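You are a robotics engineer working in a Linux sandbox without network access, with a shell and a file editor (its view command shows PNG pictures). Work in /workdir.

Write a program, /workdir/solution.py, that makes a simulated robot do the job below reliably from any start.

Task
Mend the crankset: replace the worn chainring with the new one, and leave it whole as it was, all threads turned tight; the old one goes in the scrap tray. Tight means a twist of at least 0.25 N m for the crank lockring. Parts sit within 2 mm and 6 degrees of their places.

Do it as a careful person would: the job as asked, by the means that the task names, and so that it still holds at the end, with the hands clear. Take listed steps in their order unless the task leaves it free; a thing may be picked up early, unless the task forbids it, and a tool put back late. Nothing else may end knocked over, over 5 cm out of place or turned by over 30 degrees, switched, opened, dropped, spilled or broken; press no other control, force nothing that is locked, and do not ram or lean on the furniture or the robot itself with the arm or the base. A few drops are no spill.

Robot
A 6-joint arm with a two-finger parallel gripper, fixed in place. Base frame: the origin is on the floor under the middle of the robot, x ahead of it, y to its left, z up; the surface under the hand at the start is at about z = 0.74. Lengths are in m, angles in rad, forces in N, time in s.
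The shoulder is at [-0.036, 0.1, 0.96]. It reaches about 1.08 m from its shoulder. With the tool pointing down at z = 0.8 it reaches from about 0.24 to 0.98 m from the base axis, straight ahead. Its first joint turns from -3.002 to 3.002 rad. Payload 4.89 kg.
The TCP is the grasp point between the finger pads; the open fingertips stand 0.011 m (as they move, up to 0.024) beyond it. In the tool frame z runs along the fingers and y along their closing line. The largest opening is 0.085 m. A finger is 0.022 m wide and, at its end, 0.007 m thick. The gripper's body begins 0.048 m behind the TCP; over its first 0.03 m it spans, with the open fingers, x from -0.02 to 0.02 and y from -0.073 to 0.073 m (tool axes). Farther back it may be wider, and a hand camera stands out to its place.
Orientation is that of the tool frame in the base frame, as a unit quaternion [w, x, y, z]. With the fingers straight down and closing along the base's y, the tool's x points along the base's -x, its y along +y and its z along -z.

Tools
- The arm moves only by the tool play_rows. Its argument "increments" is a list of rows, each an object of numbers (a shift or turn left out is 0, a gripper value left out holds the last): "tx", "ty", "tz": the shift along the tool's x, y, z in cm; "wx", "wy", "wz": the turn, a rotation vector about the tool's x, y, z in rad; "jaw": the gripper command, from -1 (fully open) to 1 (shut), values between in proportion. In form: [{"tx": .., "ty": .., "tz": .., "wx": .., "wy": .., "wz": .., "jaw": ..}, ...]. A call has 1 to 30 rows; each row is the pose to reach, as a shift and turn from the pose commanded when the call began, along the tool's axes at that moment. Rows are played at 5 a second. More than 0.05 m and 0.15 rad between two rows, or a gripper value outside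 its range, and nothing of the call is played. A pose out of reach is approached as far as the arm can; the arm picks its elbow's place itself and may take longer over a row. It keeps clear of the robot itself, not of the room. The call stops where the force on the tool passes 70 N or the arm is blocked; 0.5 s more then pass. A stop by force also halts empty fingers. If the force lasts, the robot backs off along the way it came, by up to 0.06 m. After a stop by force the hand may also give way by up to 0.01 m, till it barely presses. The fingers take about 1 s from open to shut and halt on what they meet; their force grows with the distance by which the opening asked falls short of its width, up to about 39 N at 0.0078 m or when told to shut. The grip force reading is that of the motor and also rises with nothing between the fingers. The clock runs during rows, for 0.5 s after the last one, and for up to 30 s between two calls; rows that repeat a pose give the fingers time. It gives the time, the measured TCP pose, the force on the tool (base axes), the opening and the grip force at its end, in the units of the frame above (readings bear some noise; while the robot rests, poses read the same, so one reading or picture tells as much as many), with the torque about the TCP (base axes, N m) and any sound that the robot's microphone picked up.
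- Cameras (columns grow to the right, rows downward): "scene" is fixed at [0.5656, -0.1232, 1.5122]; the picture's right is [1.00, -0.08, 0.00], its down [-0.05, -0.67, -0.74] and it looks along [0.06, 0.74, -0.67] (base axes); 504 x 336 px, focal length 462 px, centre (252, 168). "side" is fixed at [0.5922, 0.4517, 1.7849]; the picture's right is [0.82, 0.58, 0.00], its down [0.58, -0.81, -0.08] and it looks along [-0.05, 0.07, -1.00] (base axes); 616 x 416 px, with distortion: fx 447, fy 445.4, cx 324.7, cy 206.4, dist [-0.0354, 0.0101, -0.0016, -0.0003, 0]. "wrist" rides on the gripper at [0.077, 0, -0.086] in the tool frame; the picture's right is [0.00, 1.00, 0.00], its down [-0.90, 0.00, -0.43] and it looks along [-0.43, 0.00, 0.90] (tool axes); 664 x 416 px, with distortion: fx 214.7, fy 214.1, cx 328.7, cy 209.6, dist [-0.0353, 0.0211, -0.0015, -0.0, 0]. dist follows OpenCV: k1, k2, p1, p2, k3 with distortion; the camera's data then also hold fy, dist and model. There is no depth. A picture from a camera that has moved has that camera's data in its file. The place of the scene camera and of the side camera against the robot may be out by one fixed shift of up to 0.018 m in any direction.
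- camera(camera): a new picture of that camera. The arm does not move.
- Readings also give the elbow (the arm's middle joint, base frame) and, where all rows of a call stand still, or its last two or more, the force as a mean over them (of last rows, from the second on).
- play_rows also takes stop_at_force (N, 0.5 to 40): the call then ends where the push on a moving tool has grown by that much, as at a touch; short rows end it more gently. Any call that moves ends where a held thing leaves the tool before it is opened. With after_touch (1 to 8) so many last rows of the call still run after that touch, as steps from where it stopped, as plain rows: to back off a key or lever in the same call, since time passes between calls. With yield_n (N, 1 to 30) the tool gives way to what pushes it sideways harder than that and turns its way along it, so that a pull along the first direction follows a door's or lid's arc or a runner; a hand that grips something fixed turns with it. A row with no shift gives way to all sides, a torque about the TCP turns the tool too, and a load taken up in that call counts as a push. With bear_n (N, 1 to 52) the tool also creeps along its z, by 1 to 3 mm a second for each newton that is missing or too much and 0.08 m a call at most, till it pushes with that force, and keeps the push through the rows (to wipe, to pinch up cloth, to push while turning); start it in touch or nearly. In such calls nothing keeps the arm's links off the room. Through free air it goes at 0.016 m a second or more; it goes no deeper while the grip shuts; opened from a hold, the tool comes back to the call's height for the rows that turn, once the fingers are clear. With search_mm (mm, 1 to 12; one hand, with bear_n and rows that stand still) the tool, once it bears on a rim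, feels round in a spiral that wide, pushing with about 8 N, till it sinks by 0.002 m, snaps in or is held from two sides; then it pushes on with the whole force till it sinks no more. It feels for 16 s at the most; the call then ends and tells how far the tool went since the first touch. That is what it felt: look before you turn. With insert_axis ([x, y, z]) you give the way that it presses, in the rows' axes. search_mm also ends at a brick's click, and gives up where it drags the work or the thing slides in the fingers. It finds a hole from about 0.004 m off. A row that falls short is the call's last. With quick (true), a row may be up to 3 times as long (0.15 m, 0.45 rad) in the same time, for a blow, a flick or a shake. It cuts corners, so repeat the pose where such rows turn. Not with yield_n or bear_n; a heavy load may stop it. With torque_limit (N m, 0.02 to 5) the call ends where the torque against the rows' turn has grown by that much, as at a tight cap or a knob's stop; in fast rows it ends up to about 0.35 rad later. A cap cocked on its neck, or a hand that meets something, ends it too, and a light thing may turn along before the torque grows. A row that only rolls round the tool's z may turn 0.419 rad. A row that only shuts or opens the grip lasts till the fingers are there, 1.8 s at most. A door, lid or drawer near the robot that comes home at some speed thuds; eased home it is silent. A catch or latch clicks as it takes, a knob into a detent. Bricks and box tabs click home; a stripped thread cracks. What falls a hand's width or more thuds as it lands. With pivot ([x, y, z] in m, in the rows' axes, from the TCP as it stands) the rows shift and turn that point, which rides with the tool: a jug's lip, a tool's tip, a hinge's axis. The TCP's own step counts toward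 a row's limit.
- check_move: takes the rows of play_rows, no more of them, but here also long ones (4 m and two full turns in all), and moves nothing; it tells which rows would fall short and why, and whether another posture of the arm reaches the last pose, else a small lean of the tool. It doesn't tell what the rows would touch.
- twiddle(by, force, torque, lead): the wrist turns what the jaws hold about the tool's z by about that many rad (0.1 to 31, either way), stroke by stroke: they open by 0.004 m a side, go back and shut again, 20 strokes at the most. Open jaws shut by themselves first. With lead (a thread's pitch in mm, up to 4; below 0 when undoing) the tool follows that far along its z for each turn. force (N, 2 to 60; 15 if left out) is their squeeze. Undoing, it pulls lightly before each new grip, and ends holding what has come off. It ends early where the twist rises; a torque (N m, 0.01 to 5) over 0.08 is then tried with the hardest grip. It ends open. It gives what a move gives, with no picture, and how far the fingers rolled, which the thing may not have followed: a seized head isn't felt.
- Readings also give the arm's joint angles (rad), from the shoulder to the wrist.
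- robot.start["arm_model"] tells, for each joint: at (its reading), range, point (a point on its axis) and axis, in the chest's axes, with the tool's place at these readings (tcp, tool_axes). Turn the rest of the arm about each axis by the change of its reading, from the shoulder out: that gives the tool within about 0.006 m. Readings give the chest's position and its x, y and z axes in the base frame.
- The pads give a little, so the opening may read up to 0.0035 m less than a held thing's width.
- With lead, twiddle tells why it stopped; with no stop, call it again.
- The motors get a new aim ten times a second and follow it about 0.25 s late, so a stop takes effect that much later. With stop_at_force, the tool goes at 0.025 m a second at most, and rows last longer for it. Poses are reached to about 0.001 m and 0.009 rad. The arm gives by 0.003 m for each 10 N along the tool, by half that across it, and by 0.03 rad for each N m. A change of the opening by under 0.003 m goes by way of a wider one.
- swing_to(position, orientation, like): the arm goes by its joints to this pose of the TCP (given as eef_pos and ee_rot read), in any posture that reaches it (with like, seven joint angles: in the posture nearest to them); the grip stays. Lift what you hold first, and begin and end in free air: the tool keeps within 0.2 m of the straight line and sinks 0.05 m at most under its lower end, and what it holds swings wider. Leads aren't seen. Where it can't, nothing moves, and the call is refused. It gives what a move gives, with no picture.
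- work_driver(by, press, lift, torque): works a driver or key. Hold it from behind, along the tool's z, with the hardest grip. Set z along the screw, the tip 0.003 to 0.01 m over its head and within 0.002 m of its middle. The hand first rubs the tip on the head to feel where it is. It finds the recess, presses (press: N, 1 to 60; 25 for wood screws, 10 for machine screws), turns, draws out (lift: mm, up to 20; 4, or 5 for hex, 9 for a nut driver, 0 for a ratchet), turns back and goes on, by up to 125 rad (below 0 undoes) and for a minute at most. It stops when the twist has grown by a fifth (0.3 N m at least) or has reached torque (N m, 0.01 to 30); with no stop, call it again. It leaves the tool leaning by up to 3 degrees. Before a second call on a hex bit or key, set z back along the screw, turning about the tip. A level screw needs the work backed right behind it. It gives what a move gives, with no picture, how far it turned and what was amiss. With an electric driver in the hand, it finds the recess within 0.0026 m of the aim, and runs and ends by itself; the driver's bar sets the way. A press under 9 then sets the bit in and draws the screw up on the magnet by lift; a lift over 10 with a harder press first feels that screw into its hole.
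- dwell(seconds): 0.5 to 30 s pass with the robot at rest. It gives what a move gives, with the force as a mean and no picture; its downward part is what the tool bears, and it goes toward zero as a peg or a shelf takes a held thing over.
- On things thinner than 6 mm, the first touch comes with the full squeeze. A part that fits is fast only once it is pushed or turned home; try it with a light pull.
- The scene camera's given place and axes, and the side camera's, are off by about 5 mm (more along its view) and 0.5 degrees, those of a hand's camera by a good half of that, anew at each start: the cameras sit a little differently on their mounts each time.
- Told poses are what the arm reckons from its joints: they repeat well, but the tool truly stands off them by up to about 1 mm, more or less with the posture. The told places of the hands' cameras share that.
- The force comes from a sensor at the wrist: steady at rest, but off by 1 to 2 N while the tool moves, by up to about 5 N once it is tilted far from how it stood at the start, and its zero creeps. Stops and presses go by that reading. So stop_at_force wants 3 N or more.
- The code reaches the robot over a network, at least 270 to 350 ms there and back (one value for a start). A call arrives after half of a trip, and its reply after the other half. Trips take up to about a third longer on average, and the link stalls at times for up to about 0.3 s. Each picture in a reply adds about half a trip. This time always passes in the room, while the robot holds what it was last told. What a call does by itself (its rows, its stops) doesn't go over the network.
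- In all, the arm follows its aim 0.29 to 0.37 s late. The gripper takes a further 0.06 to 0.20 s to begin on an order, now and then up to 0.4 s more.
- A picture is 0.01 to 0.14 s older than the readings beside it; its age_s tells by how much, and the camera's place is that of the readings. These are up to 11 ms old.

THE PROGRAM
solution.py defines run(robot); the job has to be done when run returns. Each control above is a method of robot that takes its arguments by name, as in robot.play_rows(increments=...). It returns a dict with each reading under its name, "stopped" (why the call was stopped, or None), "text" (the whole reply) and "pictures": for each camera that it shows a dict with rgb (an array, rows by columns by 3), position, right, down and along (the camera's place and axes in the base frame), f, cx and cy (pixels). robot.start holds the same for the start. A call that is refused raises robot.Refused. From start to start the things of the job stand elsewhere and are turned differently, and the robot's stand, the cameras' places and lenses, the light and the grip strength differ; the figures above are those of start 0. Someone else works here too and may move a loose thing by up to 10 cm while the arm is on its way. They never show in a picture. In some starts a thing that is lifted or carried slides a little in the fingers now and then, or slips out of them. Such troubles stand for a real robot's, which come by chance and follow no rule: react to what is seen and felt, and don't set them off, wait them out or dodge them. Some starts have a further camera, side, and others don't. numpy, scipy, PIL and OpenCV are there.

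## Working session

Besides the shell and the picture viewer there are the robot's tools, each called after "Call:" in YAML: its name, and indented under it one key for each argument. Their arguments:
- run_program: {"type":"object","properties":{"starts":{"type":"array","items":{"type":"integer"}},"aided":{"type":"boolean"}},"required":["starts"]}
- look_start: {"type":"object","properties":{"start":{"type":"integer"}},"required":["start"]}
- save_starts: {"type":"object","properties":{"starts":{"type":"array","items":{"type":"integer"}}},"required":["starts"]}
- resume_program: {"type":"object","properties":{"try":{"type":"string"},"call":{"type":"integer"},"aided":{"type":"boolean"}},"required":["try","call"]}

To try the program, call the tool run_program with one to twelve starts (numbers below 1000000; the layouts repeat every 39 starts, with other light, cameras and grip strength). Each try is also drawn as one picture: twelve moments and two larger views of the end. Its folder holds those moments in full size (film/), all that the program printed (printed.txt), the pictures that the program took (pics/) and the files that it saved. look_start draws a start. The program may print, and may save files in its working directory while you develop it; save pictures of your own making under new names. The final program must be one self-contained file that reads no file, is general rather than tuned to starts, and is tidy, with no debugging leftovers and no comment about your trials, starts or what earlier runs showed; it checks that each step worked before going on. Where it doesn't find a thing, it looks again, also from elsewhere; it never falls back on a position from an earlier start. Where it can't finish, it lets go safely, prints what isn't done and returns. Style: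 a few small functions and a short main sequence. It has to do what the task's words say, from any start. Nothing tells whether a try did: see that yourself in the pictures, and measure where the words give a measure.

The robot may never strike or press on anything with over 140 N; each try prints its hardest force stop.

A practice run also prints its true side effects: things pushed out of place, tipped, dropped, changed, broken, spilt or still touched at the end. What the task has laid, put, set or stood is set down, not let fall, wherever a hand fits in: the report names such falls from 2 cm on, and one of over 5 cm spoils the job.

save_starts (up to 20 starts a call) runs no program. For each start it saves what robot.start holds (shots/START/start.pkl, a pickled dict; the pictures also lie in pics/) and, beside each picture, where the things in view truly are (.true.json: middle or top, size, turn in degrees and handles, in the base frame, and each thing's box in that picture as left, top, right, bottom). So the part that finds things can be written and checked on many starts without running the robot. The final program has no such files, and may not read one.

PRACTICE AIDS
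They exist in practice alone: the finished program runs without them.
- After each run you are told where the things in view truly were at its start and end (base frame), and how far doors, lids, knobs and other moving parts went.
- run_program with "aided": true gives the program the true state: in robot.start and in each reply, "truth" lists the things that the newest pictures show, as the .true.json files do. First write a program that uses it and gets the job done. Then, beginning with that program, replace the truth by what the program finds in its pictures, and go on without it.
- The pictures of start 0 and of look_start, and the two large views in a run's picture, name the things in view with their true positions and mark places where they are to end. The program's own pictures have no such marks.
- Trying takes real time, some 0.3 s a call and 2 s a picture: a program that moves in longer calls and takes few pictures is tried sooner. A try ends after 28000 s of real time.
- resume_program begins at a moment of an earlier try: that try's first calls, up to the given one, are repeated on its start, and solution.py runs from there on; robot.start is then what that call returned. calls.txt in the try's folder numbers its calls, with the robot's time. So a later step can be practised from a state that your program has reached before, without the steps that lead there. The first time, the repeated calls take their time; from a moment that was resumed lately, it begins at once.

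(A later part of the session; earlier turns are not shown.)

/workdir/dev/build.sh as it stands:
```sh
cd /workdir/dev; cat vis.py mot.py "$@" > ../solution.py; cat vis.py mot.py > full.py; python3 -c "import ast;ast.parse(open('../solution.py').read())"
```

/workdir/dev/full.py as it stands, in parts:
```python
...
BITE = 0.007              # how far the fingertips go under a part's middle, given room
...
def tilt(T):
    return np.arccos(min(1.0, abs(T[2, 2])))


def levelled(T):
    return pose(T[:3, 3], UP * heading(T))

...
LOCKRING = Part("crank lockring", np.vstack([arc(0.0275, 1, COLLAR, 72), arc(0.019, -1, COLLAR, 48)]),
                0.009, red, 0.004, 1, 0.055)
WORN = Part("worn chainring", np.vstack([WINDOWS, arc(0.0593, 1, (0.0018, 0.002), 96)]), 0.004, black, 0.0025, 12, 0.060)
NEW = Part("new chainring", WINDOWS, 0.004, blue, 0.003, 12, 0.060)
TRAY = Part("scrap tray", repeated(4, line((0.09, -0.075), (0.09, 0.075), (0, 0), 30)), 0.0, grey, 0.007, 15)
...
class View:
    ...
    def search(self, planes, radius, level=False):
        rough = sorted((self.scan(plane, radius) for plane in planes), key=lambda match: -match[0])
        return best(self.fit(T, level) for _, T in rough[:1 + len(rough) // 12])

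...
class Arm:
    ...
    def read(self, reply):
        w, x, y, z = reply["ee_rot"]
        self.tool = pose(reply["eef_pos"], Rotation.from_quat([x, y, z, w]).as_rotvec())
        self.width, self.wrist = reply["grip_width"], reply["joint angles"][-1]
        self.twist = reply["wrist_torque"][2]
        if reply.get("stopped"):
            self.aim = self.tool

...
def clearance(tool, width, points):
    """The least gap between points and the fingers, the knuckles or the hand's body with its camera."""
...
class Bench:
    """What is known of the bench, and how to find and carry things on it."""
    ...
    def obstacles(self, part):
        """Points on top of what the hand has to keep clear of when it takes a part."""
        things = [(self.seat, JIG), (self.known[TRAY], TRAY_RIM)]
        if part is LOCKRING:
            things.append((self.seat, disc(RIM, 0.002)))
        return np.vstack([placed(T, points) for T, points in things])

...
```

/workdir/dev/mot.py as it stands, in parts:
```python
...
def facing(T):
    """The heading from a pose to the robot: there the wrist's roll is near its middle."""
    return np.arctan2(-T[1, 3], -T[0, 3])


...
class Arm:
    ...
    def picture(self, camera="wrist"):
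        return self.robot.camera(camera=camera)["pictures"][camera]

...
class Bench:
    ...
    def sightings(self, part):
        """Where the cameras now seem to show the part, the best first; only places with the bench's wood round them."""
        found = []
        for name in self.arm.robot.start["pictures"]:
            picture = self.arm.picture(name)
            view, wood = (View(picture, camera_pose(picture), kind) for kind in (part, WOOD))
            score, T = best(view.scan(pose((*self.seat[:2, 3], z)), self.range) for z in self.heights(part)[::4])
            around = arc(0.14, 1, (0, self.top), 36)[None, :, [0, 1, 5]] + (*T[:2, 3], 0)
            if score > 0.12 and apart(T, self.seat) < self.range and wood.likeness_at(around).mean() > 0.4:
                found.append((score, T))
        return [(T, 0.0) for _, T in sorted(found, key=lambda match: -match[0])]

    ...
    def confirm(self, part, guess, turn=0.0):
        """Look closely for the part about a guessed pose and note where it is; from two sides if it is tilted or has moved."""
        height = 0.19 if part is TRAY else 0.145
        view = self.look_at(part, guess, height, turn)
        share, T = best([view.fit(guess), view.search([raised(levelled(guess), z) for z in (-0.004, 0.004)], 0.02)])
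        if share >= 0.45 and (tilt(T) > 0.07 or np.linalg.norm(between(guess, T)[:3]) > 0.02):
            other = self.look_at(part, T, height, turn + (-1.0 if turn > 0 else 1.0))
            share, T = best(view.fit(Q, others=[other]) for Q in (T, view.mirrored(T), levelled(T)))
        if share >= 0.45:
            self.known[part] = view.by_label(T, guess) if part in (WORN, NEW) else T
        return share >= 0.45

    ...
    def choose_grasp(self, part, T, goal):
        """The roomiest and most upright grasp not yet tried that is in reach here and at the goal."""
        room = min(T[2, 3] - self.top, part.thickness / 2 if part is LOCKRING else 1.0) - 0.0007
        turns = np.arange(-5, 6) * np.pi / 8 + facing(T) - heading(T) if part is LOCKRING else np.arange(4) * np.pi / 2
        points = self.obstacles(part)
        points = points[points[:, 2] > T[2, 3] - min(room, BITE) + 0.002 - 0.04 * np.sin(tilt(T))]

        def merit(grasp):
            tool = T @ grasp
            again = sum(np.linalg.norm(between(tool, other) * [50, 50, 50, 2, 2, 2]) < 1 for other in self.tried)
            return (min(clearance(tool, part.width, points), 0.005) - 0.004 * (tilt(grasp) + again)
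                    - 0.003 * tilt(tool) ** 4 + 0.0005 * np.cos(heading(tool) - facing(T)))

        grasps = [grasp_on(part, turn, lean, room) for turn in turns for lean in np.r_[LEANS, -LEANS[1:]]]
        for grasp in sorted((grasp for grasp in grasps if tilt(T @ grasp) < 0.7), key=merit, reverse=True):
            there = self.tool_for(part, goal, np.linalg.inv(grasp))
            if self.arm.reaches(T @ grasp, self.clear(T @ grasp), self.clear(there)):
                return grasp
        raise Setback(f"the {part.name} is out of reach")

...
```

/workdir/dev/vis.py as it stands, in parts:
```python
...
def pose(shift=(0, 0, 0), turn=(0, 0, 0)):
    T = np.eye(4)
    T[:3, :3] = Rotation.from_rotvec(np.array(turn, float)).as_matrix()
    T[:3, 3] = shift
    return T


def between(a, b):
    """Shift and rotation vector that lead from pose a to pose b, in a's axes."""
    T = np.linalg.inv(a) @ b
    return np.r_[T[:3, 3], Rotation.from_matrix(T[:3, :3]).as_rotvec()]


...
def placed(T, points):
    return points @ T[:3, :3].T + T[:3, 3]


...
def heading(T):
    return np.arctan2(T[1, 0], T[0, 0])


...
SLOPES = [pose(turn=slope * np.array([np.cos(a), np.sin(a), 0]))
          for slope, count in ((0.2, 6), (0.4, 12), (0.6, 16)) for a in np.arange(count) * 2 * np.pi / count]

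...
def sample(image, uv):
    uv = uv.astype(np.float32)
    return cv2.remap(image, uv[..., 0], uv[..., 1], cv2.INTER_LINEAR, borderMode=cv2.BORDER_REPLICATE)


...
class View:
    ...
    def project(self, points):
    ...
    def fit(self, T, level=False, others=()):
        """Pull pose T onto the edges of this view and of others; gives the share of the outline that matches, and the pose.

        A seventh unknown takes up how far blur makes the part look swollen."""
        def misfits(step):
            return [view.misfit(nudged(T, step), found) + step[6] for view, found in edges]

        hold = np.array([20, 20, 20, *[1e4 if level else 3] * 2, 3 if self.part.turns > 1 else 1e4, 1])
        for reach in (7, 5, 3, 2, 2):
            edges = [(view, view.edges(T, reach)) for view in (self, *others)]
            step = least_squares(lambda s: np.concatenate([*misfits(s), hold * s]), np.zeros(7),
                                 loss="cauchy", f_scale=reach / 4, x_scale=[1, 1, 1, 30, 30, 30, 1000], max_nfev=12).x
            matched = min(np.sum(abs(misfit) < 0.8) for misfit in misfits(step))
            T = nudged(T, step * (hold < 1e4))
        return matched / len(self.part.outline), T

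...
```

```bash
cd /workdir/dev && sh build.sh && cat > clr.py <<'EOF'
import re,glob,numpy as np
from full import *
def parse(s,down=False):
    m=re.search(r'<\[([^\]]*)\] h(\S+) t\[([^\]]*)\]>',s)
    p=np.array(m[1].split(),float)/1000;h=np.radians(float(m[2]));t=np.radians(np.array(m[3].split(),float))
    z=np.r_[t,np.sqrt(max(0,1-t@t))*(-1 if down else 1)]
    x=np.r_[np.cos(h),np.sin(h),0];x[2]=-(x[:2]@z[:2])/z[2];x/=np.linalg.norm(x)
    T=np.eye(4);T[:3,:3]=np.c_[x,np.cross(z,x),z];T[:3,3]=p;return T
P={p.name:p for p in (LOCKRING,WORN,NEW,TRAY)}
for f in sorted(glob.glob('../runs/01[4-9]*/log.txt')+glob.glob('../runs/02*/log.txt')):
    L=open(f).read().split('\n')
    s=[l for l in L if ' seat <' in l]
    if not s: continue
    b=Bench.__new__(Bench);b.seat=parse(s[0]);b.known={}
    out=[]
    for l in L:
        m=re.match(r'\s*\S+ find \(([a-z ]+)\) = (.*)',l)
        if m:
            b.known[P[m[1]]]=parse(m[2])
            if m[1]!='scrap tray': part=P[m[1]]
        if 'choose_grasp' in l:
            g=parse(l,True);T=b.known[part];T=levelled(T) if tilt(T)<.04 else T
            room = min(T[2, 3] - b.top, part.thickness / 2 if part is LOCKRING else 1.0) - 0.0007
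            points = b.obstacles(part)
            points = points[points[:, 2] > T[2, 3] - min(room, BITE) + 0.002 - 0.04 * np.sin(tilt(T))]
            c=clearance(T@g,part.width,points)
            if c<0.004: out.append(f"{part.name[:5]}:{c*1000:.1f}(t{np.degrees(tilt(T)):.0f})")
    if out: print(f[8:20],*out)
EOF
python3 clr.py
```

```text
022_start86/ worn :2.6(t18)
023_start90/ crank:-14.2(t12)
023_start92/ new c:3.6(t35)
023_start95/ new c:3.4(t34)
```

```bash
cd /workdir/dev && cp vis.py vis_v022.py && cp mot.py mot_v022.py && python3 - <<'EOF'
def sub(f,a,b):
    s=open(f).read(); assert s.count(a)==1,(f,a,s.count(a)); open(f,'w').write(s.replace(a,b))
sub('mot.py','''        def merit(grasp):
            tool = T @ grasp
            again = sum(np.linalg.norm(between(tool, other) * [50, 50, 50, 2, 2, 2]) < 1 for other in self.tried)
            return (min(clearance(tool, part.width, points), 0.005) - 0.004 * (tilt(grasp) + again)
                    - 0.003 * tilt(tool) ** 4 + 0.0005 * np.cos(heading(tool) - facing(T)))
''','''        def possible(grasp):
            return tilt(T @ grasp) < 0.7 and clearance(T @ grasp, part.width, points) > -0.003

        def merit(grasp):
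            tool = T @ grasp
            again = sum(np.linalg.norm(between(tool, other) * [50, 50, 50, 2, 2, 2]) < 1 for other in self.tried)
            return (min(clearance(tool, part.width, points), 0.005) - 0.004 * (tilt(grasp) + again)
                    - 0.003 * tilt(tool) ** 4 + 0.0005 * np.cos(heading(tool) - facing(T)))
''')
sub('mot.py','sorted((grasp for grasp in grasps if tilt(T @ grasp) < 0.7), key=merit, reverse=True)','sorted(filter(possible, grasps), key=merit, reverse=True)')
sub('vis.py','''          for slope, count in ((0.2, 6), (0.4, 12), (0.6, 16)) for a in np.arange(count) * 2 * np.pi / count]''',
'''          for slope, count in ((0.2, 6), (0.4, 12), (0.6, 16), (0.8, 20)) for a in np.arange(count) * 2 * np.pi / count]''')
sub('vis.py','''        """Pull pose T onto the edges of this view and of others; gives the share of the outline that matches, and the pose.
''','''        """Pull pose T onto the edges of this view and of others; gives the outline's matching share and the pose.
''')
sub('mot.py','''"""Look closely for the part about a guessed pose and note where it is; from two sides if it is tilted or has moved."""''',
'''"""Look closely for the part near a guessed pose and note where it is; from two sides if tilted or moved."""''')
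sub('mot.py','''"""Where the cameras now seem to show the part, the best first; only places with the bench's wood round them."""''',
'''"""Where the cameras now seem to show the part with the bench's wood round it, the best first."""''')
EOF
sh build.sh; awk 'length>120{print FILENAME":"FNR": "length": "$0}' vis.py mot.py; python3 -m pyflakes ../solution.py 2>&1 | head
```

```text
vis.py:139: 121: WORN = Part("worn chainring", np.vstack([WINDOWS, arc(0.0593, 1, (0.0018, 0.002), 96)]), 0.004, black, 0.0025, 12, 0.060)
vis.py:263: 121:         detail = [sample(np.float32(self.picture["rgb"][..., 1]), self.project(placed(Q, patch))).std() for Q in options]
python3.13: No module named pyflakes
```

```bash
cd /workdir/dev && python3 - <<'EOF'
def sub(f,a,b):
    s=open(f).read(); assert s.count(a)==1,(f,a,s.count(a)); open(f,'w').write(s.replace(a,b))
sub('vis.py','''(0.0018, 0.002), 96)]), 0.004, black''','''(0.0018, 0.002), 96)]),
            0.004, black''')
sub('vis.py','''        detail = [sample(np.float32(self.picture["rgb"][..., 1]), self.project(placed(Q, patch))).std() for Q in options]''',
'''        green = np.float32(self.picture["rgb"][..., 1])
        detail = [sample(green, self.project(placed(Q, patch))).std() for Q in options]''')
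EOF
sh build.sh; awk 'length>120{print FILENAME":"FNR": "length": "$0}' vis.py mot.py; tail -12 ../solution.py; wc ../solution.py
```

```text
            print(f"Setback: {problem}.")
            bench.put_down()
    return False


def run(robot):
    bench = Bench(robot)
    steps = [measure_crank, remove_lockring, scrap_worn_chainring, reassemble_crankset]
    while steps and attempt(steps[0], bench):
        steps.pop(0)
    left = ", ".join(step.__name__.replace("_", " ") for step in steps)
    print(f"Not done: {left}." if steps else "The crankset is mended.")
  871  4925 39020 ../solution.py
```

Call:
run_program:
  starts: [100,101,102,103,104,105,106,107,108,109,110,111]

```text
start 100: the program ran to its end; ended at 455 s after 287 calls; force stops 0; side effects: none; picture: runs/024_start100/film.png
truly, at the start (base frame, m): new chainring middle [0.896, 0.46, 0.789], turned -75.0 degrees; crank lockring middle [0.615, 0.658, 0.806], turned -45.0 degrees; worn chainring middle [0.615, 0.658, 0.8], turned -45.0 degrees; scrap tray top [0.467, 0.792, 0.744], turned -45.0 degrees; left catch middle [0.69, -0.181, 1.078], turned to 0.1 degrees (shut 0.0, open 70.0); right catch middle [0.535, -0.337, 1.078], turned to 0.1 degrees (shut 0.0, open 70.0); top tool chest drawer middle [0.637, -0.284, 0.872], slid to 0.0 (shut 0.0, open 0.375); tool box lid middle [0.691, -0.338, 1.118], turned to -0.0 degrees (shut 0.0, open 105.0); tool box middle [0.692, -0.339, 1.022], turned -135.0 degrees
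truly, at the end (base frame, m): new chainring middle [0.615, 0.657, 0.8], turned -45.0 degrees; crank lockring middle [0.615, 0.658, 0.806], turned -60.0 degrees; worn chainring middle [0.467, 0.791, 0.746], turned -30.0 degrees; scrap tray top [0.467, 0.792, 0.744], turned -45.0 degrees; scrap tray middle [0.467, 0.792, 0.755], turned -45.0 degrees; ring stand middle [0.896, 0.46, 0.767], turned -75.0 degrees
truly, parts that move: left catch turns from 0 (shut) to 70 (open) degrees: 0.1 at the start, 0.1 to 0.1 on the way, 0.1 at the end; right catch turns from 0 (shut) to 70 (open) degrees: 0.1 at the start, 0.1 to 0.1 on the way, 0.1 at the end; top tool chest drawer slides from 0 (shut) to 375 (open) mm: 0 at the start, 0 to 0 on the way, 0 at the end; tool box lid turns from 0 (shut) to 105 (open) degrees: -0 at the start, -0 to -0 on the way, -0 at the end
Setback: the crank lockring is no longer there.
The lockring is tightened to 0.60 N m.
The crankset is mended.

start 101: the program ran to its end; ended at 447 s after 258 calls; force stops 0; side effects: none; picture: runs/024_start101/film.png
truly, at the start (base frame, m): new chainring middle [0.651, 0.429, 0.789], turned -51.0 degrees; crank lockring middle [0.474, 0.658, 0.806], turned -45.0 degrees; worn chainring middle [0.474, 0.658, 0.8], turned -45.0 degrees; scrap tray top [0.325, 0.792, 0.744], turned -45.0 degrees
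truly, at the end (base frame, m): new chainring middle [0.474, 0.658, 0.8], turned -45.0 degrees; crank lockring middle [0.474, 0.658, 0.806], turned -58.0 degrees; worn chainring middle [0.325, 0.793, 0.746], turned -23.0 degrees; scrap tray top [0.325, 0.792, 0.744], turned -45.0 degrees; scrap tray middle [0.325, 0.792, 0.755], turned -45.0 degrees; ring stand middle [0.651, 0.429, 0.767], turned -51.0 degrees
The lockring is tightened to 0.57 N m.
The crankset is mended.

start 102: the program ran to its end; ended at 442 s after 270 calls; force stops 0; side effects: none; picture: runs/024_start102/film.png
truly, at the start (base frame, m): new chainring middle [0.688, 0.416, 0.789], turned -17.0 degrees; crank lockring middle [0.544, 0.728, 0.806], turned -45.0 degrees; worn chainring middle [0.544, 0.728, 0.8], turned -45.0 degrees; scrap tray top [0.396, 0.863, 0.744], turned -45.0 degrees; left catch middle [0.62, -0.111, 1.078], turned to 0.1 degrees (shut 0.0, open 70.0)
truly, at the end (base frame, m): new chainring middle [0.545, 0.729, 0.8], turned -45.0 degrees; crank lockring middle [0.544, 0.728, 0.806], turned -59.0 degrees; worn chainring middle [0.395, 0.862, 0.746], turned -24.0 degrees; scrap tray top [0.396, 0.863, 0.744], turned -45.0 degrees; scrap tray middle [0.396, 0.863, 0.755], turned -45.0 degrees; ring stand middle [0.688, 0.416, 0.767], turned -17.0 degrees
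truly, parts that move: left catch turns from 0 (shut) to 70 (open) degrees: 0.1 at the start, 0.1 to 0.1 on the way, 0.1 at the end
The lockring is tightened to 0.50 N m.
The crankset is mended.

start 103: the program ran to its end; ended at 444 s after 258 calls; force stops 0; side effects: none; picture: runs/024_start103/film.png
truly, at the start (base frame, m): new chainring middle [0.658, 0.264, 0.789], turned -37.0 degrees; crank lockring middle [0.509, 0.552, 0.806], turned -45.0 degrees; worn chainring middle [0.509, 0.552, 0.8], turned -45.0 degrees; scrap tray top [0.36, 0.686, 0.744], turned -45.0 degrees; ring stand middle [0.658, 0.264, 0.767], turned -37.0 degrees; left catch middle [0.584, -0.287, 1.078], turned to 0.1 degrees (shut 0.0, open 70.0)
truly, at the end (base frame, m): new chainring middle [0.509, 0.552, 0.8], turned -45.0 degrees; crank lockring middle [0.509, 0.552, 0.806], turned -56.0 degrees; worn chainring middle [0.361, 0.686, 0.746], turned -28.0 degrees; scrap tray top [0.36, 0.686, 0.744], turned -45.0 degrees; scrap tray middle [0.36, 0.686, 0.755], turned -45.0 degrees; ring stand middle [0.658, 0.264, 0.767], turned -37.0 degrees
truly, parts that move: left catch turns from 0 (shut) to 70 (open) degrees: 0.1 at the start, 0.1 to 0.1 on the way, 0.1 at the end
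The lockring is tightened to 0.53 N m.
The crankset is mended.

start 104: the program ran to its end; ended at 435 s after 262 calls; force stops 0; side effects: none; picture: runs/024_start104/film.png
truly, at the start (base frame, m): new chainring middle [0.552, 0.491, 0.789], turned -37.0 degrees; crank lockring middle [0.474, 0.728, 0.806], turned -45.0 degrees; worn chainring middle [0.474, 0.728, 0.8], turned -45.0 degrees; scrap tray top [0.325, 0.863, 0.744], turned -45.0 degrees
truly, at the end (base frame, m): new chainring middle [0.474, 0.729, 0.8], turned -45.0 degrees; crank lockring middle [0.474, 0.728, 0.806], turned -60.0 degrees; worn chainring middle [0.325, 0.862, 0.746], turned -20.0 degrees; scrap tray top [0.325, 0.863, 0.744], turned -45.0 degrees; scrap tray middle [0.325, 0.863, 0.755], turned -45.0 degrees; ring stand middle [0.552, 0.491, 0.767], turned -37.0 degrees
The lockring is tightened to 0.65 N m.
The crankset is mended.

start 105: the program ran to its end; ended at 434 s after 259 calls; force stops 0; side effects: none; picture: runs/024_start105/film.png
truly, at the start (base frame, m): new chainring middle [0.808, 0.407, 0.789], turned -43.0 degrees; crank lockring middle [0.544, 0.587, 0.806], turned -45.0 degrees; worn chainring middle [0.544, 0.587, 0.8], turned -45.0 degrees; scrap tray top [0.396, 0.721, 0.744], turned -45.0 degrees; scrap tray middle [0.396, 0.721, 0.755], turned -45.0 degrees
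truly, at the end (base frame, m): new chainring middle [0.545, 0.587, 0.8], turned -45.0 degrees; crank lockring middle [0.544, 0.587, 0.806], turned -56.0 degrees; worn chainring middle [0.397, 0.721, 0.746], turned -28.0 degrees; scrap tray top [0.396, 0.721, 0.744], turned -45.0 degrees; scrap tray middle [0.396, 0.721, 0.755], turned -45.0 degrees; ring stand middle [0.808, 0.407, 0.767], turned -43.0 degrees
The lockring is tightened to 0.57 N m.
The crankset is mended.

start 106: the program ran to its end; ended at 435 s after 261 calls; force stops 0; side effects: none; picture: runs/024_start106/film.png
truly, at the start (base frame, m): new chainring middle [0.852, 0.382, 0.789], turned -62.0 degrees; crank lockring middle [0.58, 0.552, 0.806], turned -45.0 degrees; worn chainring middle [0.58, 0.552, 0.8], turned -45.0 degrees; scrap tray top [0.431, 0.686, 0.744], turned -45.0 degrees
truly, at the end (base frame, m): new chainring middle [0.58, 0.551, 0.8], turned -45.0 degrees; crank lockring middle [0.58, 0.552, 0.806], turned -57.0 degrees; worn chainring middle [0.432, 0.686, 0.746], turned -32.0 degrees; scrap tray top [0.431, 0.686, 0.744], turned -45.0 degrees; scrap tray middle [0.431, 0.686, 0.755], turned -45.0 degrees; ring stand middle [0.852, 0.382, 0.767], turned -62.0 degrees
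The lockring is tightened to 0.57 N m.
The crankset is mended.

start 107: the program ran to its end; ended at 439 s after 257 calls; force stops 0; side effects: none; picture: runs/024_start107/film.png
truly, at the start (base frame, m): new chainring middle [0.751, 0.556, 0.789], turned -30.0 degrees; crank lockring middle [0.509, 0.693, 0.806], turned -45.0 degrees; worn chainring middle [0.509, 0.693, 0.8], turned -45.0 degrees; scrap tray top [0.361, 0.827, 0.744], turned -45.0 degrees; scrap tray middle [0.361, 0.827, 0.755], turned -45.0 degrees
truly, at the end (base frame, m): new chainring middle [0.509, 0.693, 0.8], turned -45.0 degrees; crank lockring middle [0.509, 0.693, 0.806], turned -58.0 degrees; worn chainring middle [0.36, 0.828, 0.746], turned -24.0 degrees; scrap tray top [0.361, 0.827, 0.744], turned -45.0 degrees; scrap tray middle [0.361, 0.827, 0.755], turned -45.0 degrees; ring stand middle [0.751, 0.556, 0.767], turned -30.0 degrees
The lockring is tightened to 0.59 N m.
The crankset is mended.

start 108: the program ran to its end; ended at 486 s after 280 calls; force stops 0; side effects: none; picture: runs/024_start108/film.png
truly, at the start (base frame, m): new chainring middle [0.73, 0.409, 0.789], turned -50.0 degrees; crank lockring middle [0.544, 0.658, 0.806], turned -45.0 degrees; worn chainring middle [0.544, 0.658, 0.8], turned -45.0 degrees; scrap tray top [0.396, 0.792, 0.744], turned -45.0 degrees; left catch middle [0.62, -0.181, 1.078], turned to 0.1 degrees (shut 0.0, open 70.0)
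truly, at the end (base frame, m): new chainring middle [0.544, 0.658, 0.8], turned -45.0 degrees; crank lockring middle [0.544, 0.658, 0.806], turned -50.0 degrees; worn chainring middle [0.395, 0.792, 0.746], turned -27.0 degrees; scrap tray top [0.396, 0.792, 0.744], turned -45.0 degrees; scrap tray middle [0.396, 0.792, 0.755], turned -45.0 degrees; ring stand middle [0.73, 0.409, 0.767], turned -50.0 degrees
truly, parts that move: left catch turns from 0 (shut) to 70 (open) degrees: 0.1 at the start, 0.1 to 0.1 on the way, 0.1 at the end
Setback: the crank lockring is no longer there.
The lockring is tightened to 0.54 N m.
The crankset is mended.

start 109: the program ran to its end; ended at 449 s after 259 calls; force stops 0; side effects: none; picture: runs/024_start109/film.png
truly, at the start (base frame, m): new chainring middle [0.681, 0.426, 0.789], turned -38.0 degrees; crank lockring middle [0.651, 0.622, 0.806], turned -45.0 degrees; worn chainring middle [0.651, 0.622, 0.8], turned -45.0 degrees; scrap tray top [0.502, 0.757, 0.744], turned -45.0 degrees
truly, at the end (base frame, m): new chainring middle [0.651, 0.622, 0.8], turned -45.0 degrees; crank lockring middle [0.651, 0.622, 0.806], turned -61.0 degrees; worn chainring middle [0.501, 0.756, 0.746], turned -34.0 degrees; scrap tray top [0.502, 0.757, 0.744], turned -45.0 degrees; ring stand middle [0.681, 0.426, 0.767], turned -38.0 degrees; scrap tray middle [0.502, 0.757, 0.755], turned -45.0 degrees
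The lockring is tightened to 0.67 N m.
The crankset is mended.

start 110: the program ran to its end; ended at 444 s after 257 calls; force stops 0; side effects: none; picture: runs/024_start110/film.png
truly, at the start (base frame, m): new chainring middle [0.671, 0.397, 0.789], turned -27.0 degrees; crank lockring middle [0.544, 0.658, 0.806], turned -45.0 degrees; worn chainring middle [0.544, 0.658, 0.8], turned -45.0 degrees; scrap tray top [0.396, 0.792, 0.744], turned -45.0 degrees; left catch middle [0.62, -0.181, 1.078], turned to 0.1 degrees (shut 0.0, open 70.0); top tool chest drawer middle [0.567, -0.284, 0.872], slid to 0.0 (shut 0.0, open 0.375); tool box middle [0.622, -0.339, 1.022], turned -135.0 degrees; second tool chest drawer middle [0.567, -0.284, 0.779], slid to 0.0 (shut 0.0, open 0.375); tool box lid middle [0.621, -0.338, 1.118], turned to -0.0 degrees (shut 0.0, open 105.0); third tool chest drawer middle [0.567, -0.284, 0.685], slid to 0.0 (shut 0.0, open 0.375)
truly, at the end (base frame, m): new chainring middle [0.544, 0.658, 0.8], turned -45.0 degrees; crank lockring middle [0.544, 0.658, 0.806], turned -57.0 degrees; worn chainring middle [0.396, 0.791, 0.746], turned -26.0 degrees; scrap tray top [0.396, 0.792, 0.744], turned -45.0 degrees; scrap tray middle [0.396, 0.792, 0.755], turned -45.0 degrees; ring stand middle [0.671, 0.397, 0.767], turned -27.0 degrees
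truly, parts that move: left catch turns from 0 (shut) to 70 (open) degrees: 0.1 at the start, 0.1 to 0.1 on the way, 0.1 at the end; top tool chest drawer slides from 0 (shut) to 375 (open) mm: 0 at the start, 0 to 0 on the way, 0 at the end; second tool chest drawer slides from 0 (shut) to 375 (open) mm: 0 at the start, 0 to 0 on the way, 0 at the end; tool box lid turns from 0 (shut) to 105 (open) degrees: -0 at the start, -0 to -0 on the way, -0 at the end; third tool chest drawer slides from 0 (shut) to 375 (open) mm: 0 at the start, 0 to 0 on the way, 0 at the end
The lockring is tightened to 0.52 N m.
The crankset is mended.

start 111: the program ran to its end; ended at 1769 s after 871 calls; force stops 0; side effects: none; picture: runs/024_start111/film.png
truly, at the start (base frame, m): new chainring middle [0.866, 0.424, 0.789], turned -50.0 degrees; crank lockring middle [0.615, 0.658, 0.806], turned -45.0 degrees; worn chainring middle [0.615, 0.658, 0.8], turned -45.0 degrees; scrap tray top [0.466, 0.792, 0.744], turned -45.0 degrees; left catch middle [0.691, -0.181, 1.078], turned to 0.1 degrees (shut 0.0, open 70.0)
truly, at the end (base frame, m): new chainring middle [0.615, 0.658, 0.8], turned -47.0 degrees; crank lockring middle [0.615, 0.658, 0.807], turned -9.0 degrees; worn chainring middle [0.467, 0.793, 0.746], turned -31.0 degrees; scrap tray top [0.466, 0.792, 0.744], turned -45.0 degrees; scrap tray middle [0.466, 0.792, 0.755], turned -45.0 degrees; ring stand middle [0.866, 0.424, 0.767], turned -50.0 degrees
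truly, parts that move: left catch turns from 0 (shut) to 70 (open) degrees: 0.1 at the start, 0.1 to 0.1 on the way, 0.1 at the end
Setback: the hand was stopped or lost its load.
Setback: the lockring does not get tight.
Setback: the lockring does not get tight.
Setback: the lockring does not get tight.
Setback: the lockring does not get tight.
Setback: the lockring does not get tight.
Setback: the lockring does not get tight.
Setback: the lockring does not get tight.
Setback: the lockring does not get tight.
Setback: the lockring does not get tight.
Not done: reassemble crankset.
```

View /workdir/runs/024_start111/film.png

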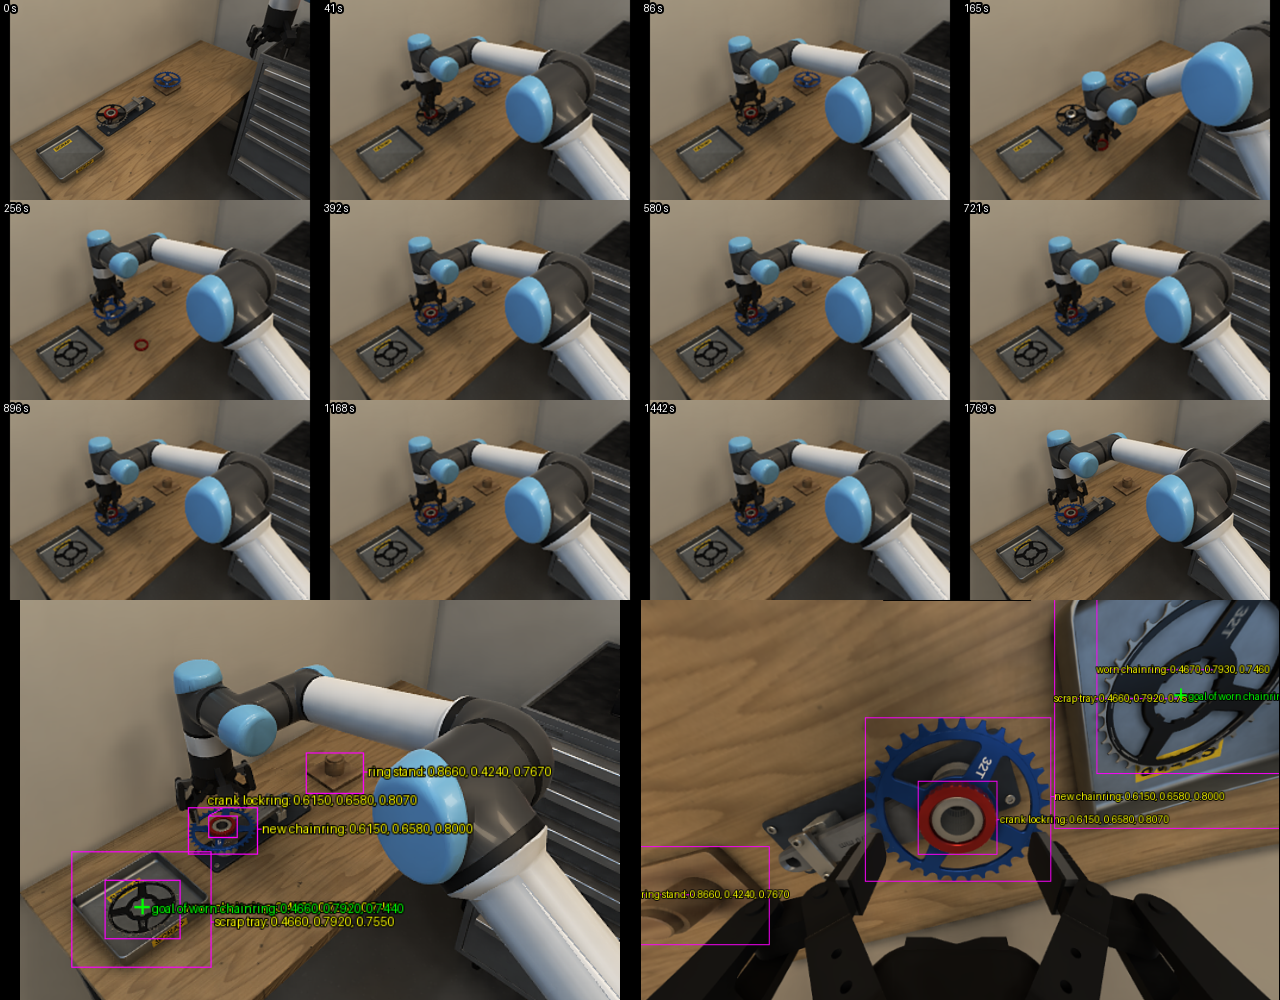

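```bash
cd /workdir/runs/024_start111; ls; ls pics | wc -l; sed -n 1,5p calls.txt | cut -c1-250; sed -n 170,360p calls.txt | cut -c1-170
```

```text
calls.txt
film
film.png
pics
printed.txt
solution.py
152
1 0.2 s camera
2 1.1 s camera
3 1.9 s camera
4 2.6 s check_move
5 6.7 s play_rows
170 272.5 s play_rows
171 272.8 s check_move
172 273.9 s play_rows
173 274.3 s camera
174 274.9 s check_move
175 277.2 s play_rows
176 277.6 s camera
177 278.2 s check_move
178 278.5 s check_move
179 278.9 s check_move
180 280.0 s play_rows
181 281.6 s play_rows
182 285.2 s play_rows
183 285.6 s camera
184 288.4 s play_rows
185 290.2 s play_rows
186 295.6 s play_rows
187 295.9 s camera
188 298.7 s play_rows
189 300.6 s dwell
190 302.1 s play_rows
191 303.4 s play_rows
192 305.1 s play_rows
193 305.4 s check_move
194 306.9 s play_rows
195 307.2 s camera
196 307.8 s check_move
197 309.2 s play_rows
198 309.6 s camera
199 310.1 s check_move
200 311.6 s play_rows
201 312.0 s camera
202 312.6 s check_move
203 314.1 s play_rows
204 314.4 s camera
205 314.9 s check_move
206 315.3 s check_move
207 315.6 s check_move
208 316.8 s play_rows
209 318.4 s play_rows
210 322.0 s play_rows
211 322.4 s camera
212 325.1 s play_rows
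213 326.9 s play_rows
214 332.3 s play_rows
215 332.7 s camera
216 334.2 s play_rows
217 336.4 s play_rows
218 336.7 s camera
219 338.3 s play_rows
220 338.7 s camera
221 340.5 s play_rows
222 344.4 s play_rows
223 344.8 s camera
224 346.8 s play_rows
225 348.9 s play_rows
226 350.5 s play_rows
227 350.8 s check_move
228 352.0 s play_rows
229 352.3 s camera
230 353.8 s play_rows
231 355.4 s play_rows
232 357.8 s play_rows
233 360.4 s play_rows
234 361.9 s play_rows
235 363.1 s play_rows
236 370.1 s play_rows
237 371.8 s play_rows
238 375.7 s play_rows
239 376.9 s play_rows
240 378.4 s play_rows
241 379.6 s play_rows
242 386.6 s play_rows
243 388.2 s play_rows
244 392.2 s play_rows
245 393.4 s play_rows
246 395.6 s play_rows
247 396.8 s play_rows
248 404.5 s play_rows
249 406.1 s play_rows
250 410.1 s play_rows
251 411.3 s play_rows
252 412.6 s play_rows
253 413.9 s play_rows
254 421.8 s play_rows
255 423.4 s play_rows
256 427.1 s play_rows
257 428.4 s play_rows
258 429.9 s play_rows
259 431.0 s play_rows
260 438.0 s play_rows
261 439.6 s play_rows
262 443.5 s play_rows
263 444.7 s play_rows
264 446.9 s play_rows
265 448.1 s play_rows
266 455.1 s play_rows
267 456.4 s play_rows
268 458.4 s play_rows
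269 460.0 s play_rows
270 462.0 s play_rows
271 463.2 s play_rows
272 467.5 s play_rows
273 469.1 s play_rows
274 471.6 s play_rows
275 477.4 s play_rows
276 479.2 s play_rows
277 481.9 s play_rows
278 484.5 s play_rows
279 486.3 s play_rows
280 487.7 s play_rows
281 488.9 s play_rows
282 490.0 s play_rows
283 491.2 s play_rows
284 492.3 s play_rows
285 493.6 s play_rows
286 494.7 s play_rows
287 495.9 s play_rows
288 497.1 s play_rows
289 498.3 s play_rows
290 499.8 s play_rows
291 501.8 s play_rows
292 503.3 s play_rows
293 505.2 s dwell
294 506.4 s play_rows
295 507.7 s play_rows
296 508.0 s check_move
297 509.8 s play_rows
298 510.1 s camera
299 510.6 s check_move
300 511.8 s play_rows
301 512.1 s camera
302 513.5 s play_rows
303 515.1 s play_rows
304 517.5 s play_rows
305 520.2 s play_rows
306 522.4 s play_rows
307 523.6 s play_rows
308 530.6 s play_rows
309 532.2 s play_rows
310 536.0 s play_rows
311 537.2 s play_rows
312 538.6 s play_rows
313 539.8 s play_rows
314 546.7 s play_rows
315 548.3 s play_rows
316 552.0 s play_rows
317 553.2 s play_rows
318 554.8 s play_rows
319 556.0 s play_rows
320 563.0 s play_rows
321 564.4 s play_rows
322 568.2 s play_rows
323 569.5 s play_rows
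324 571.3 s play_rows
325 572.5 s play_rows
326 579.5 s play_rows
327 580.9 s play_rows
328 584.7 s play_rows
329 585.9 s play_rows
330 587.5 s play_rows
331 588.8 s play_rows
332 595.8 s play_rows
333 597.4 s play_rows
334 601.4 s play_rows
335 602.5 s play_rows
336 604.1 s play_rows
337 605.5 s play_rows
338 612.5 s play_rows
339 613.8 s play_rows
340 615.8 s play_rows
341 617.4 s play_rows
342 619.9 s play_rows
343 621.1 s play_rows
344 625.3 s play_rows
345 626.9 s play_rows
346 629.5 s play_rows
347 635.3 s play_rows
348 636.9 s play_rows
349 639.7 s play_rows
350 642.2 s play_rows
351 643.9 s play_rows
352 645.1 s play_rows
353 646.3 s play_rows
354 647.5 s play_rows
355 648.7 s play_rows
356 650.0 s play_rows
357 651.2 s play_rows
358 652.4 s play_rows
359 653.6 s play_rows
360 654.8 s play_rows
```

```bash
cd /workdir/dev && grep -v "pop('side'" dbg.py > dbg_keep.py && sh build.sh dbg_keep.py; ls ../runs/024_start111/pics | sed -n 60,100p | tr '\n' ' '
```

```text
149_wrist.png 151_wrist.json 151_wrist.png 154_wrist.json 154_wrist.png 155_wrist.json 155_wrist.png 158_wrist.json 158_wrist.png 165_wrist.json 165_wrist.png 168_wrist.json 168_wrist.png 169_scene.json 169_scene.png 170_wrist.json 170_wrist.png 171_side.json 171_side.png 174_wrist.json 174_wrist.png 178_wrist.json 178_wrist.png 186_wrist.json 186_wrist.png 190_wrist.json 190_wrist.png 193_wrist.json 193_wrist.png 195_wrist.json 195_wrist.png 198_wrist.json 198_wrist.png 205_wrist.json 205_wrist.png 208_wrist.json 208_wrist.png 216_wrist.json 216_wrist.png 220_wrist.json 220_wrist.png 
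```

Call:
run_program:
  starts: [111]
  aided: true

```text
start 111: the program ran to its end; ended at 585 s after 355 calls; force stops 0; side effects: none; picture: runs/025_start111/film.png
truly, at the start (base frame, m): new chainring middle [0.866, 0.424, 0.789], turned -50.0 degrees; crank lockring middle [0.615, 0.658, 0.806], turned -45.0 degrees; worn chainring middle [0.615, 0.658, 0.8], turned -45.0 degrees; scrap tray top [0.466, 0.792, 0.744], turned -45.0 degrees; left catch middle [0.691, -0.181, 1.078], turned to 0.1 degrees (shut 0.0, open 70.0)
truly, at the end (base frame, m): new chainring middle [0.615, 0.658, 0.8], turned -45.0 degrees; crank lockring middle [0.615, 0.658, 0.806], turned -72.0 degrees; worn chainring middle [0.466, 0.792, 0.746], turned -33.0 degrees; scrap tray top [0.466, 0.792, 0.744], turned -45.0 degrees; scrap tray middle [0.466, 0.792, 0.755], turned -45.0 degrees; ring stand middle [0.868, 0.422, 0.767], turned -51.0 degrees
truly, parts that move: left catch turns from 0 (shut) to 70 (open) degrees: 0.1 at the start, 0.1 to 0.1 on the way, 0.1 at the end
#161 Setback: the hand was stopped or lost its load.
#186 Setback: the new chainring is not in the fingers.
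#233 Setback: the crank lockring caught or slipped.
#253 Setback: the crank lockring is no longer there.
The lockring is tightened to 0.54 N m.
The crankset is mended.
```

```bash
cd /workdir/dev && cat > diag.py <<'EOF'

def run(robot):
    s = robot.start
    print(s['text'][:900])
    r = robot.camera(camera='wrist')
    for t in r.get('truth', []):
        if 'ring' in t['name']: print(t)
    def show(r, tag=''):
        print(tag, r['eef_pos'], 'F', r['force'], 'T', r['wrist_torque'], 'w', r['grip_width'], r['grasp_force'], 'j', r['joint angles'][-1], r['stopped'], {k: v for k, v in r.items() if 'sound' in k})
    for i in range(12):
        show(robot.play_rows(increments=[{'wz': 0.08}]))
        r = robot.camera(camera='wrist')
        print([(t['name'][:5], t.get('centre'), t.get('yaw'), t.get('tilt')) for t in r.get('truth', []) if t['name'] in ('crank lockring', 'new chainring')])
EOF
sh build.sh diag.py; grep -v "search\|shot" ../runs/025_start111/log.txt | tail -75 | cut -c1-200
```

```text
 441.9 see_hold () = None hold <[ 1.1 -0.1 19.6] h-131.1 t[ 1.2 -0.4]> <[614.8 657.7 811. ] h-1.9 t[-1.  -0.8]> TRUE [0.615, 0.658, 0.81] -51.0 0
 441.9 lower  = 0.0004 hold <[ 1.1 -0.1 19.6] h-131.1 t[ 1.2 -0.4]> <[614.8 657.7 811. ] h-1.9 t[-1.  -0.8]> TRUE [0.615, 0.658, 0.81] -51.0 0
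 444.3    #290 1 {'jaw': -0.53} -> [0.6155, 0.659, 0.8307] F [-0.1, -0.4, -0.1] T 0.0 w 0.0655 0.0 j -0.101  
 446.1    #291 4 {'tz': -1.65} -> [0.6154, 0.6591, 0.8474] F [-1.1, -0.5, -1.6] T 0.0 w 0.0655 0.1 j -0.101  
 447.7    #292 1 {'jaw': -1.0} -> [0.6153, 0.6591, 0.8472] F [-0.7, -0.4, -1.3] T 0.0 w 0.0853 0.0 j -0.101  
 449.2    #294 1 {'tx': -0.96, 'ty': -0.07, 'tz': -1.04} -> [0.6226, 0.6652, 0.8578] F [-0.5, -0.1, -1.3] T -0.02 w 0.0853 0.0 j -0.105  
 449.2 confirm (crank lockring, <[614.8 657.7 811. ] h-1.9 t[-1.  -0.8]>) = True TRUE [0.615, 0.658, 0.81] -51.0 0
 449.2 find (crank lockring) = <[614.4 656.9 813.4] h-1.9 t[-0.  -0.1]> TRUE [0.615, 0.658, 0.81] -51.0 0
 449.2 on_thread (<[614.4 656.9 813.4] h-1.9 t[-0.  -0.1]>) = True 
 449.2 set_lockring () = None 
 451.1    #296 1 {'tx': 1.04, 'ty': 0.04, 'tz': 1.06} -> [0.6151, 0.6588, 0.8472] F [-0.9, -0.5, -0.5] T 0.01 w 0.0853 0.0 j -0.105  
 452.6    #297 1 {'jaw': -0.53} -> [0.6151, 0.659, 0.8467] F [-0.5, -0.1, -0.5] T 0.01 w 0.0653 0.0 j -0.105  
 455.0    #298 7 {'wz': -2.69} -> [0.6146, 0.6587, 0.8472] F [-1.2, 0.1, -0.5] T -0.01 w 0.0653 0.0 j -2.801  
 457.6    #299 8 {'ty': 0.03, 'tz': 2.18} -> [0.6153, 0.6586, 0.8254] F [-0.1, 0.4, -0.8] T 0.0 w 0.0653 0.1 j -2.8  
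 459.2    #300 1 {'jaw': -0.22} -> [0.6155, 0.6583, 0.8257] F [0.4, -1.4, -0.2] T 0.0 w 0.0548 8.1 j -2.8  
 460.4    #301 1 {'tz': 0.1} -> [0.6155, 0.6582, 0.8257] F [0.1, 0.0, 1.8] T -0.03 w 0.0548 9.1 j -2.8  
 471.0    #302 30 {'tz': 0.09, 'wz': 5.6} -> [0.615, 0.6581, 0.8245] F [-0.6, -0.9, 1.9] T 0.05 w 0.0548 11.6 j 2.8  
 472.6    #303 1 {'jaw': -0.53} -> [0.6149, 0.6578, 0.8231] F [-0.6, -0.4, -1.0] T 0.01 w 0.0648 0.0 j 2.8  
 476.4    #304 14 {'wz': -5.6} -> [0.615, 0.6578, 0.8232] F [-0.3, 0.4, -0.7] T 0.01 w 0.0648 0.1 j -2.806  
 477.6    #305 1 {'tx': -0.02, 'tz': -0.19} -> [0.6151, 0.6581, 0.8254] F [0.0, 0.9, -1.3] T -0.01 w 0.0648 0.1 j -2.803  
 479.2    #306 1 {'jaw': -0.22} -> [0.615, 0.6581, 0.8254] F [-0.3, 1.5, -1.4] T -0.01 w 0.0548 11.0 j -2.803  
 480.4    #307 1 {'tz': 0.1} -> [0.615, 0.6581, 0.8254] F [-0.6, 0.5, 0.5] T 0.0 w 0.0548 10.2 j -2.803  
 488.1    #308 30 {'tz': 0.09, 'wz': 5.6} -> [0.615, 0.6581, 0.8244] F [-0.7, -0.3, 2.3] T 0.05 w 0.0548 10.3 j 2.796  
 489.7    #309 1 {'jaw': -0.53} -> [0.615, 0.6581, 0.8236] F [-0.6, 0.4, -1.1] T 0.0 w 0.0655 0.0 j 2.798  
 493.6    #310 14 {'wz': -5.6} -> [0.615, 0.6581, 0.8236] F [-1.1, -0.3, -0.3] T 0.0 w 0.0655 0.1 j -2.805  
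 494.7    #311 1 {'tz': -0.19} -> [0.615, 0.6581, 0.8257] F [-1.2, -0.6, -0.3] T 0.0 w 0.0655 0.1 j -2.801  
 496.1    #312 1 {'jaw': -0.22} -> [0.615, 0.6581, 0.8257] F [-0.7, -0.4, -0.5] T 0.0 w 0.0545 7.0 j -2.801  
 497.3    #313 1 {'tz': 0.1} -> [0.615, 0.6581, 0.8257] F [-0.8, -0.6, 1.9] T 0.0 w 0.0545 7.7 j -2.801  
 504.6    #314 30 {'tz': 0.09, 'wz': 5.6} -> [0.615, 0.6577, 0.8244] F [-0.7, 0.0, 1.8] T 0.05 w 0.0548 7.7 j 2.798  
 506.2    #315 1 {'jaw': -0.53} -> [0.6149, 0.6581, 0.8233] F [-0.7, 0.0, -1.1] T 0.0 w 0.0653 0.0 j 2.798  
 510.0    #316 14 {'wz': -5.6} -> [0.6149, 0.6582, 0.8234] F [-1.0, 0.5, -1.2] T 0.01 w 0.0653 0.0 j -2.801  
 511.2    #317 1 {'tz': -0.17} -> [0.6149, 0.658, 0.8252] F [-1.0, 0.2, -1.0] T -0.02 w 0.0653 0.2 j -2.798  
 512.8    #318 1 {'jaw': -0.22} -> [0.6149, 0.6579, 0.825] F [-0.9, 0.2, -0.9] T -0.02 w 0.0548 12.2 j -2.798  
 514.0    #319 1 {'tz': 0.1} -> [0.6149, 0.6579, 0.825] F [-1.1, -0.3, 0.9] T -0.04 w 0.0548 11.9 j -2.798  
 521.3    #320 30 {'tz': 0.09, 'wz': 5.6} -> [0.6149, 0.6581, 0.8235] F [-0.2, -0.6, 1.5] T 0.04 w 0.0548 12.1 j 2.805  
 522.9    #321 1 {'jaw': -0.53} -> [0.6147, 0.658, 0.8232] F [-1.5, -0.6, -0.8] T 0.01 w 0.0648 0.0 j 2.806  
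 526.8    #322 15 {'wz': -5.61} -> [0.6148, 0.658, 0.8232] F [-0.8, 0.4, -1.4] T 0.0 w 0.0648 0.1 j -2.808  
 528.0    #323 1 {'tz': -0.19} -> [0.6151, 0.6581, 0.8258] F [-0.5, 0.3, -1.3] T -0.01 w 0.0648 0.2 j -2.806  
 529.6    #324 1 {'jaw': -0.22} -> [0.6152, 0.658, 0.8258] F [-0.8, -0.9, -1.4] T -0.01 w 0.0548 9.8 j -2.806  
 530.7    #325 1 {'tz': 0.1} -> [0.6152, 0.658, 0.8258] F [-0.8, -0.4, 1.2] T 0.0 w 0.0548 10.0 j -2.806  
 535.8    #326 30 {'tz': 0.09, 'wz': 5.6} -> [0.6144, 0.6574, 0.8237] F [-0.1, -0.3, -0.1] T -0.09 w 0.0548 10.4 j 0.106 in row 18: the torque grew by the amount asked; the  
 537.2    #327 1 {'jaw': -0.53} -> [0.6146, 0.6576, 0.8248] F [-0.6, 0.1, -1.3] T -0.01 w 0.0653 0.0 j 0.098  
 539.2    #328 5 {'tz': -2.34} -> [0.6145, 0.6577, 0.8478] F [-1.0, 0.1, -1.0] T -0.03 w 0.0653 0.0 j 0.098  
 540.8    #329 1 {'jaw': -1.0} -> [0.6145, 0.6577, 0.8477] F [-0.5, 0.0, -1.4] T -0.02 w 0.0853 0.1 j 0.098  
 542.8    #330 1 {'jaw': 0.11} -> [0.6145, 0.6578, 0.8477] F [-0.7, -0.5, -1.1] T -0.03 w 0.0385 0.1 j 0.098  
 544.0    #331 1 {'tx': -0.09, 'ty': 0.02, 'tz': 0.15} -> [0.6154, 0.6585, 0.8467] F [-0.3, -0.3, -0.2] T 0.0 w 0.0385 0.0 j 0.098  
 547.9    #332 28 {'tx': 0.02, 'tz': 2.73} -> [0.615, 0.6585, 0.8341] F [-0.8, -0.2, 0.3] T 0.02 w 0.0385 0.2 j 0.098 in row 15: the force on the tool changed by as much  
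 547.9 feel_lockring () = 0.0002 
 547.9 run_down () = None 
 549.5    #333 3 {'tz': -1.3} -> [0.615, 0.6582, 0.8469] F [-0.6, 0.5, -2.2] T -0.01 w 0.0385 0.1 j 0.098  
 550.7    #334 1 {'tx': 0.02, 'ty': -0.02} -> [0.6151, 0.6583, 0.8469] F [-0.4, 0.3, -2.2] T -0.02 w 0.0385 0.1 j 0.098  
 552.3    #335 1 {'jaw': -0.53} -> [0.6151, 0.6584, 0.8469] F [-0.4, -0.4, -1.4] T -0.03 w 0.0653 0.1 j 0.101  
 553.6    #336 2 {'wz': -0.6} -> [0.6153, 0.6577, 0.8471] F [-1.0, -0.3, -0.6] T -0.01 w 0.0653 0.0 j -0.497  
 556.2    #337 8 {'tz': 2.32} -> [0.6149, 0.6581, 0.8235] F [-0.4, -0.3, -0.4] T 0.0 w 0.0653 0.1 j -0.494  
 558.0    #338 1 {} -> [0.6149, 0.6581, 0.8239] F [-1.6, -0.6, 1.2] T 0.03 w 0.0548 44.0 j -0.503  
 559.1    #339 1 {'wz': 0.08} -> [0.6149, 0.6581, 0.8239] F [1.9, -0.5, -0.2] T 0.07 w 0.0548 44.2 j -0.424  
 560.5    #340 1 {'wz': 0.08} -> [0.6149, 0.6581, 0.8239] F [-0.9, -0.4, -0.1] T 0.26 w 0.0548 44.0 j -0.347  
 561.7    #341 1 {'wz': 0.08} -> [0.6149, 0.6581, 0.8239] F [0.3, -0.5, -0.2] T 0.26 w 0.0548 43.4 j -0.272  
 562.8    #342 1 {'wz': 0.08} -> [0.615, 0.658, 0.8238] F [-0.7, -0.4, -1.0] T 0.38 w 0.0548 43.8 j -0.192  
 564.1    #343 1 {'wz': 0.08} -> [0.615, 0.658, 0.8238] F [-0.3, -0.3, -0.4] T 0.43 w 0.0545 44.0 j -0.115  
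 565.3    #344 1 {'wz': 0.08} -> [0.615, 0.658, 0.8238] F [0.1, 0.6, 0.0] T 0.53 w 0.0545 44.3 j -0.037  
 566.4    #345 1 {'wz': 0.08} -> [0.615, 0.658, 0.8238] F [-0.2, -1.1, -0.8] T 0.61 w 0.0548 43.7 j 0.044  
 567.8    #346 1 {'jaw': -0.53} -> [0.615, 0.6579, 0.8238] F [-0.6, 0.3, -1.0] T 0.0 w 0.0655 0.1 j 0.056  
 569.8    #347 5 {'tz': -2.34} -> [0.615, 0.6581, 0.8475] F [-1.1, 0.9, -1.2] T 0.01 w 0.0655 0.1 j 0.056  
 571.4    #348 1 {'jaw': -1.0} -> [0.615, 0.658, 0.8474] F [-1.1, 0.2, -0.9] T -0.01 w 0.0853 0.0 j 0.056  
 571.4 twist_tight () = None 
 572.6    #349 1 {} -> [0.615, 0.658, 0.8474] F [-0.9, 0.3, -0.7] T 0.0 w 0.0853 0.0 j 0.056  
 573.8    #350 1 {'jaw': -1.0} -> [0.615, 0.658, 0.8474] F [-1.0, 0.1, -0.7] T -0.01 w 0.0853 0.0 j 0.056  
 575.7    #351 1 {'jaw': 0.11} -> [0.615, 0.658, 0.8474] F [-0.8, -0.2, -0.7] T 0.0 w 0.0385 0.1 j 0.056  
 577.0    #352 1 {'tz': 0.14} -> [0.6146, 0.658, 0.8453] F [-0.6, -0.5, -0.8] T 0.01 w 0.0385 0.0 j 0.058  
 581.1    #353 27 {'tz': 2.68} -> [0.6153, 0.6581, 0.8339] F [-0.6, -0.2, -0.6] T 0.01 w 0.0385 0.0 j 0.056 in row 16: the force on the tool changed by as much  
 581.1 feel_lockring () = 0.0000 
 582.8    #354 3 {'tz': -1.32} -> [0.6151, 0.6578, 0.8466] F [-0.1, -0.4, -0.9] T -0.02 w 0.0385 0.1 j 0.056  
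 584.7    #355 4 {'tx': -0.02, 'ty': -0.02, 'tz': -13.7} -> [0.6155, 0.657, 0.9836] F [-0.2, -0.4, -1.4] T 0.0 w 0.0385 0.1 j 0.056  
 584.7 seat <[615.  658.1 800.1] h-44.7 t[0. 0.]> cpu 9
```

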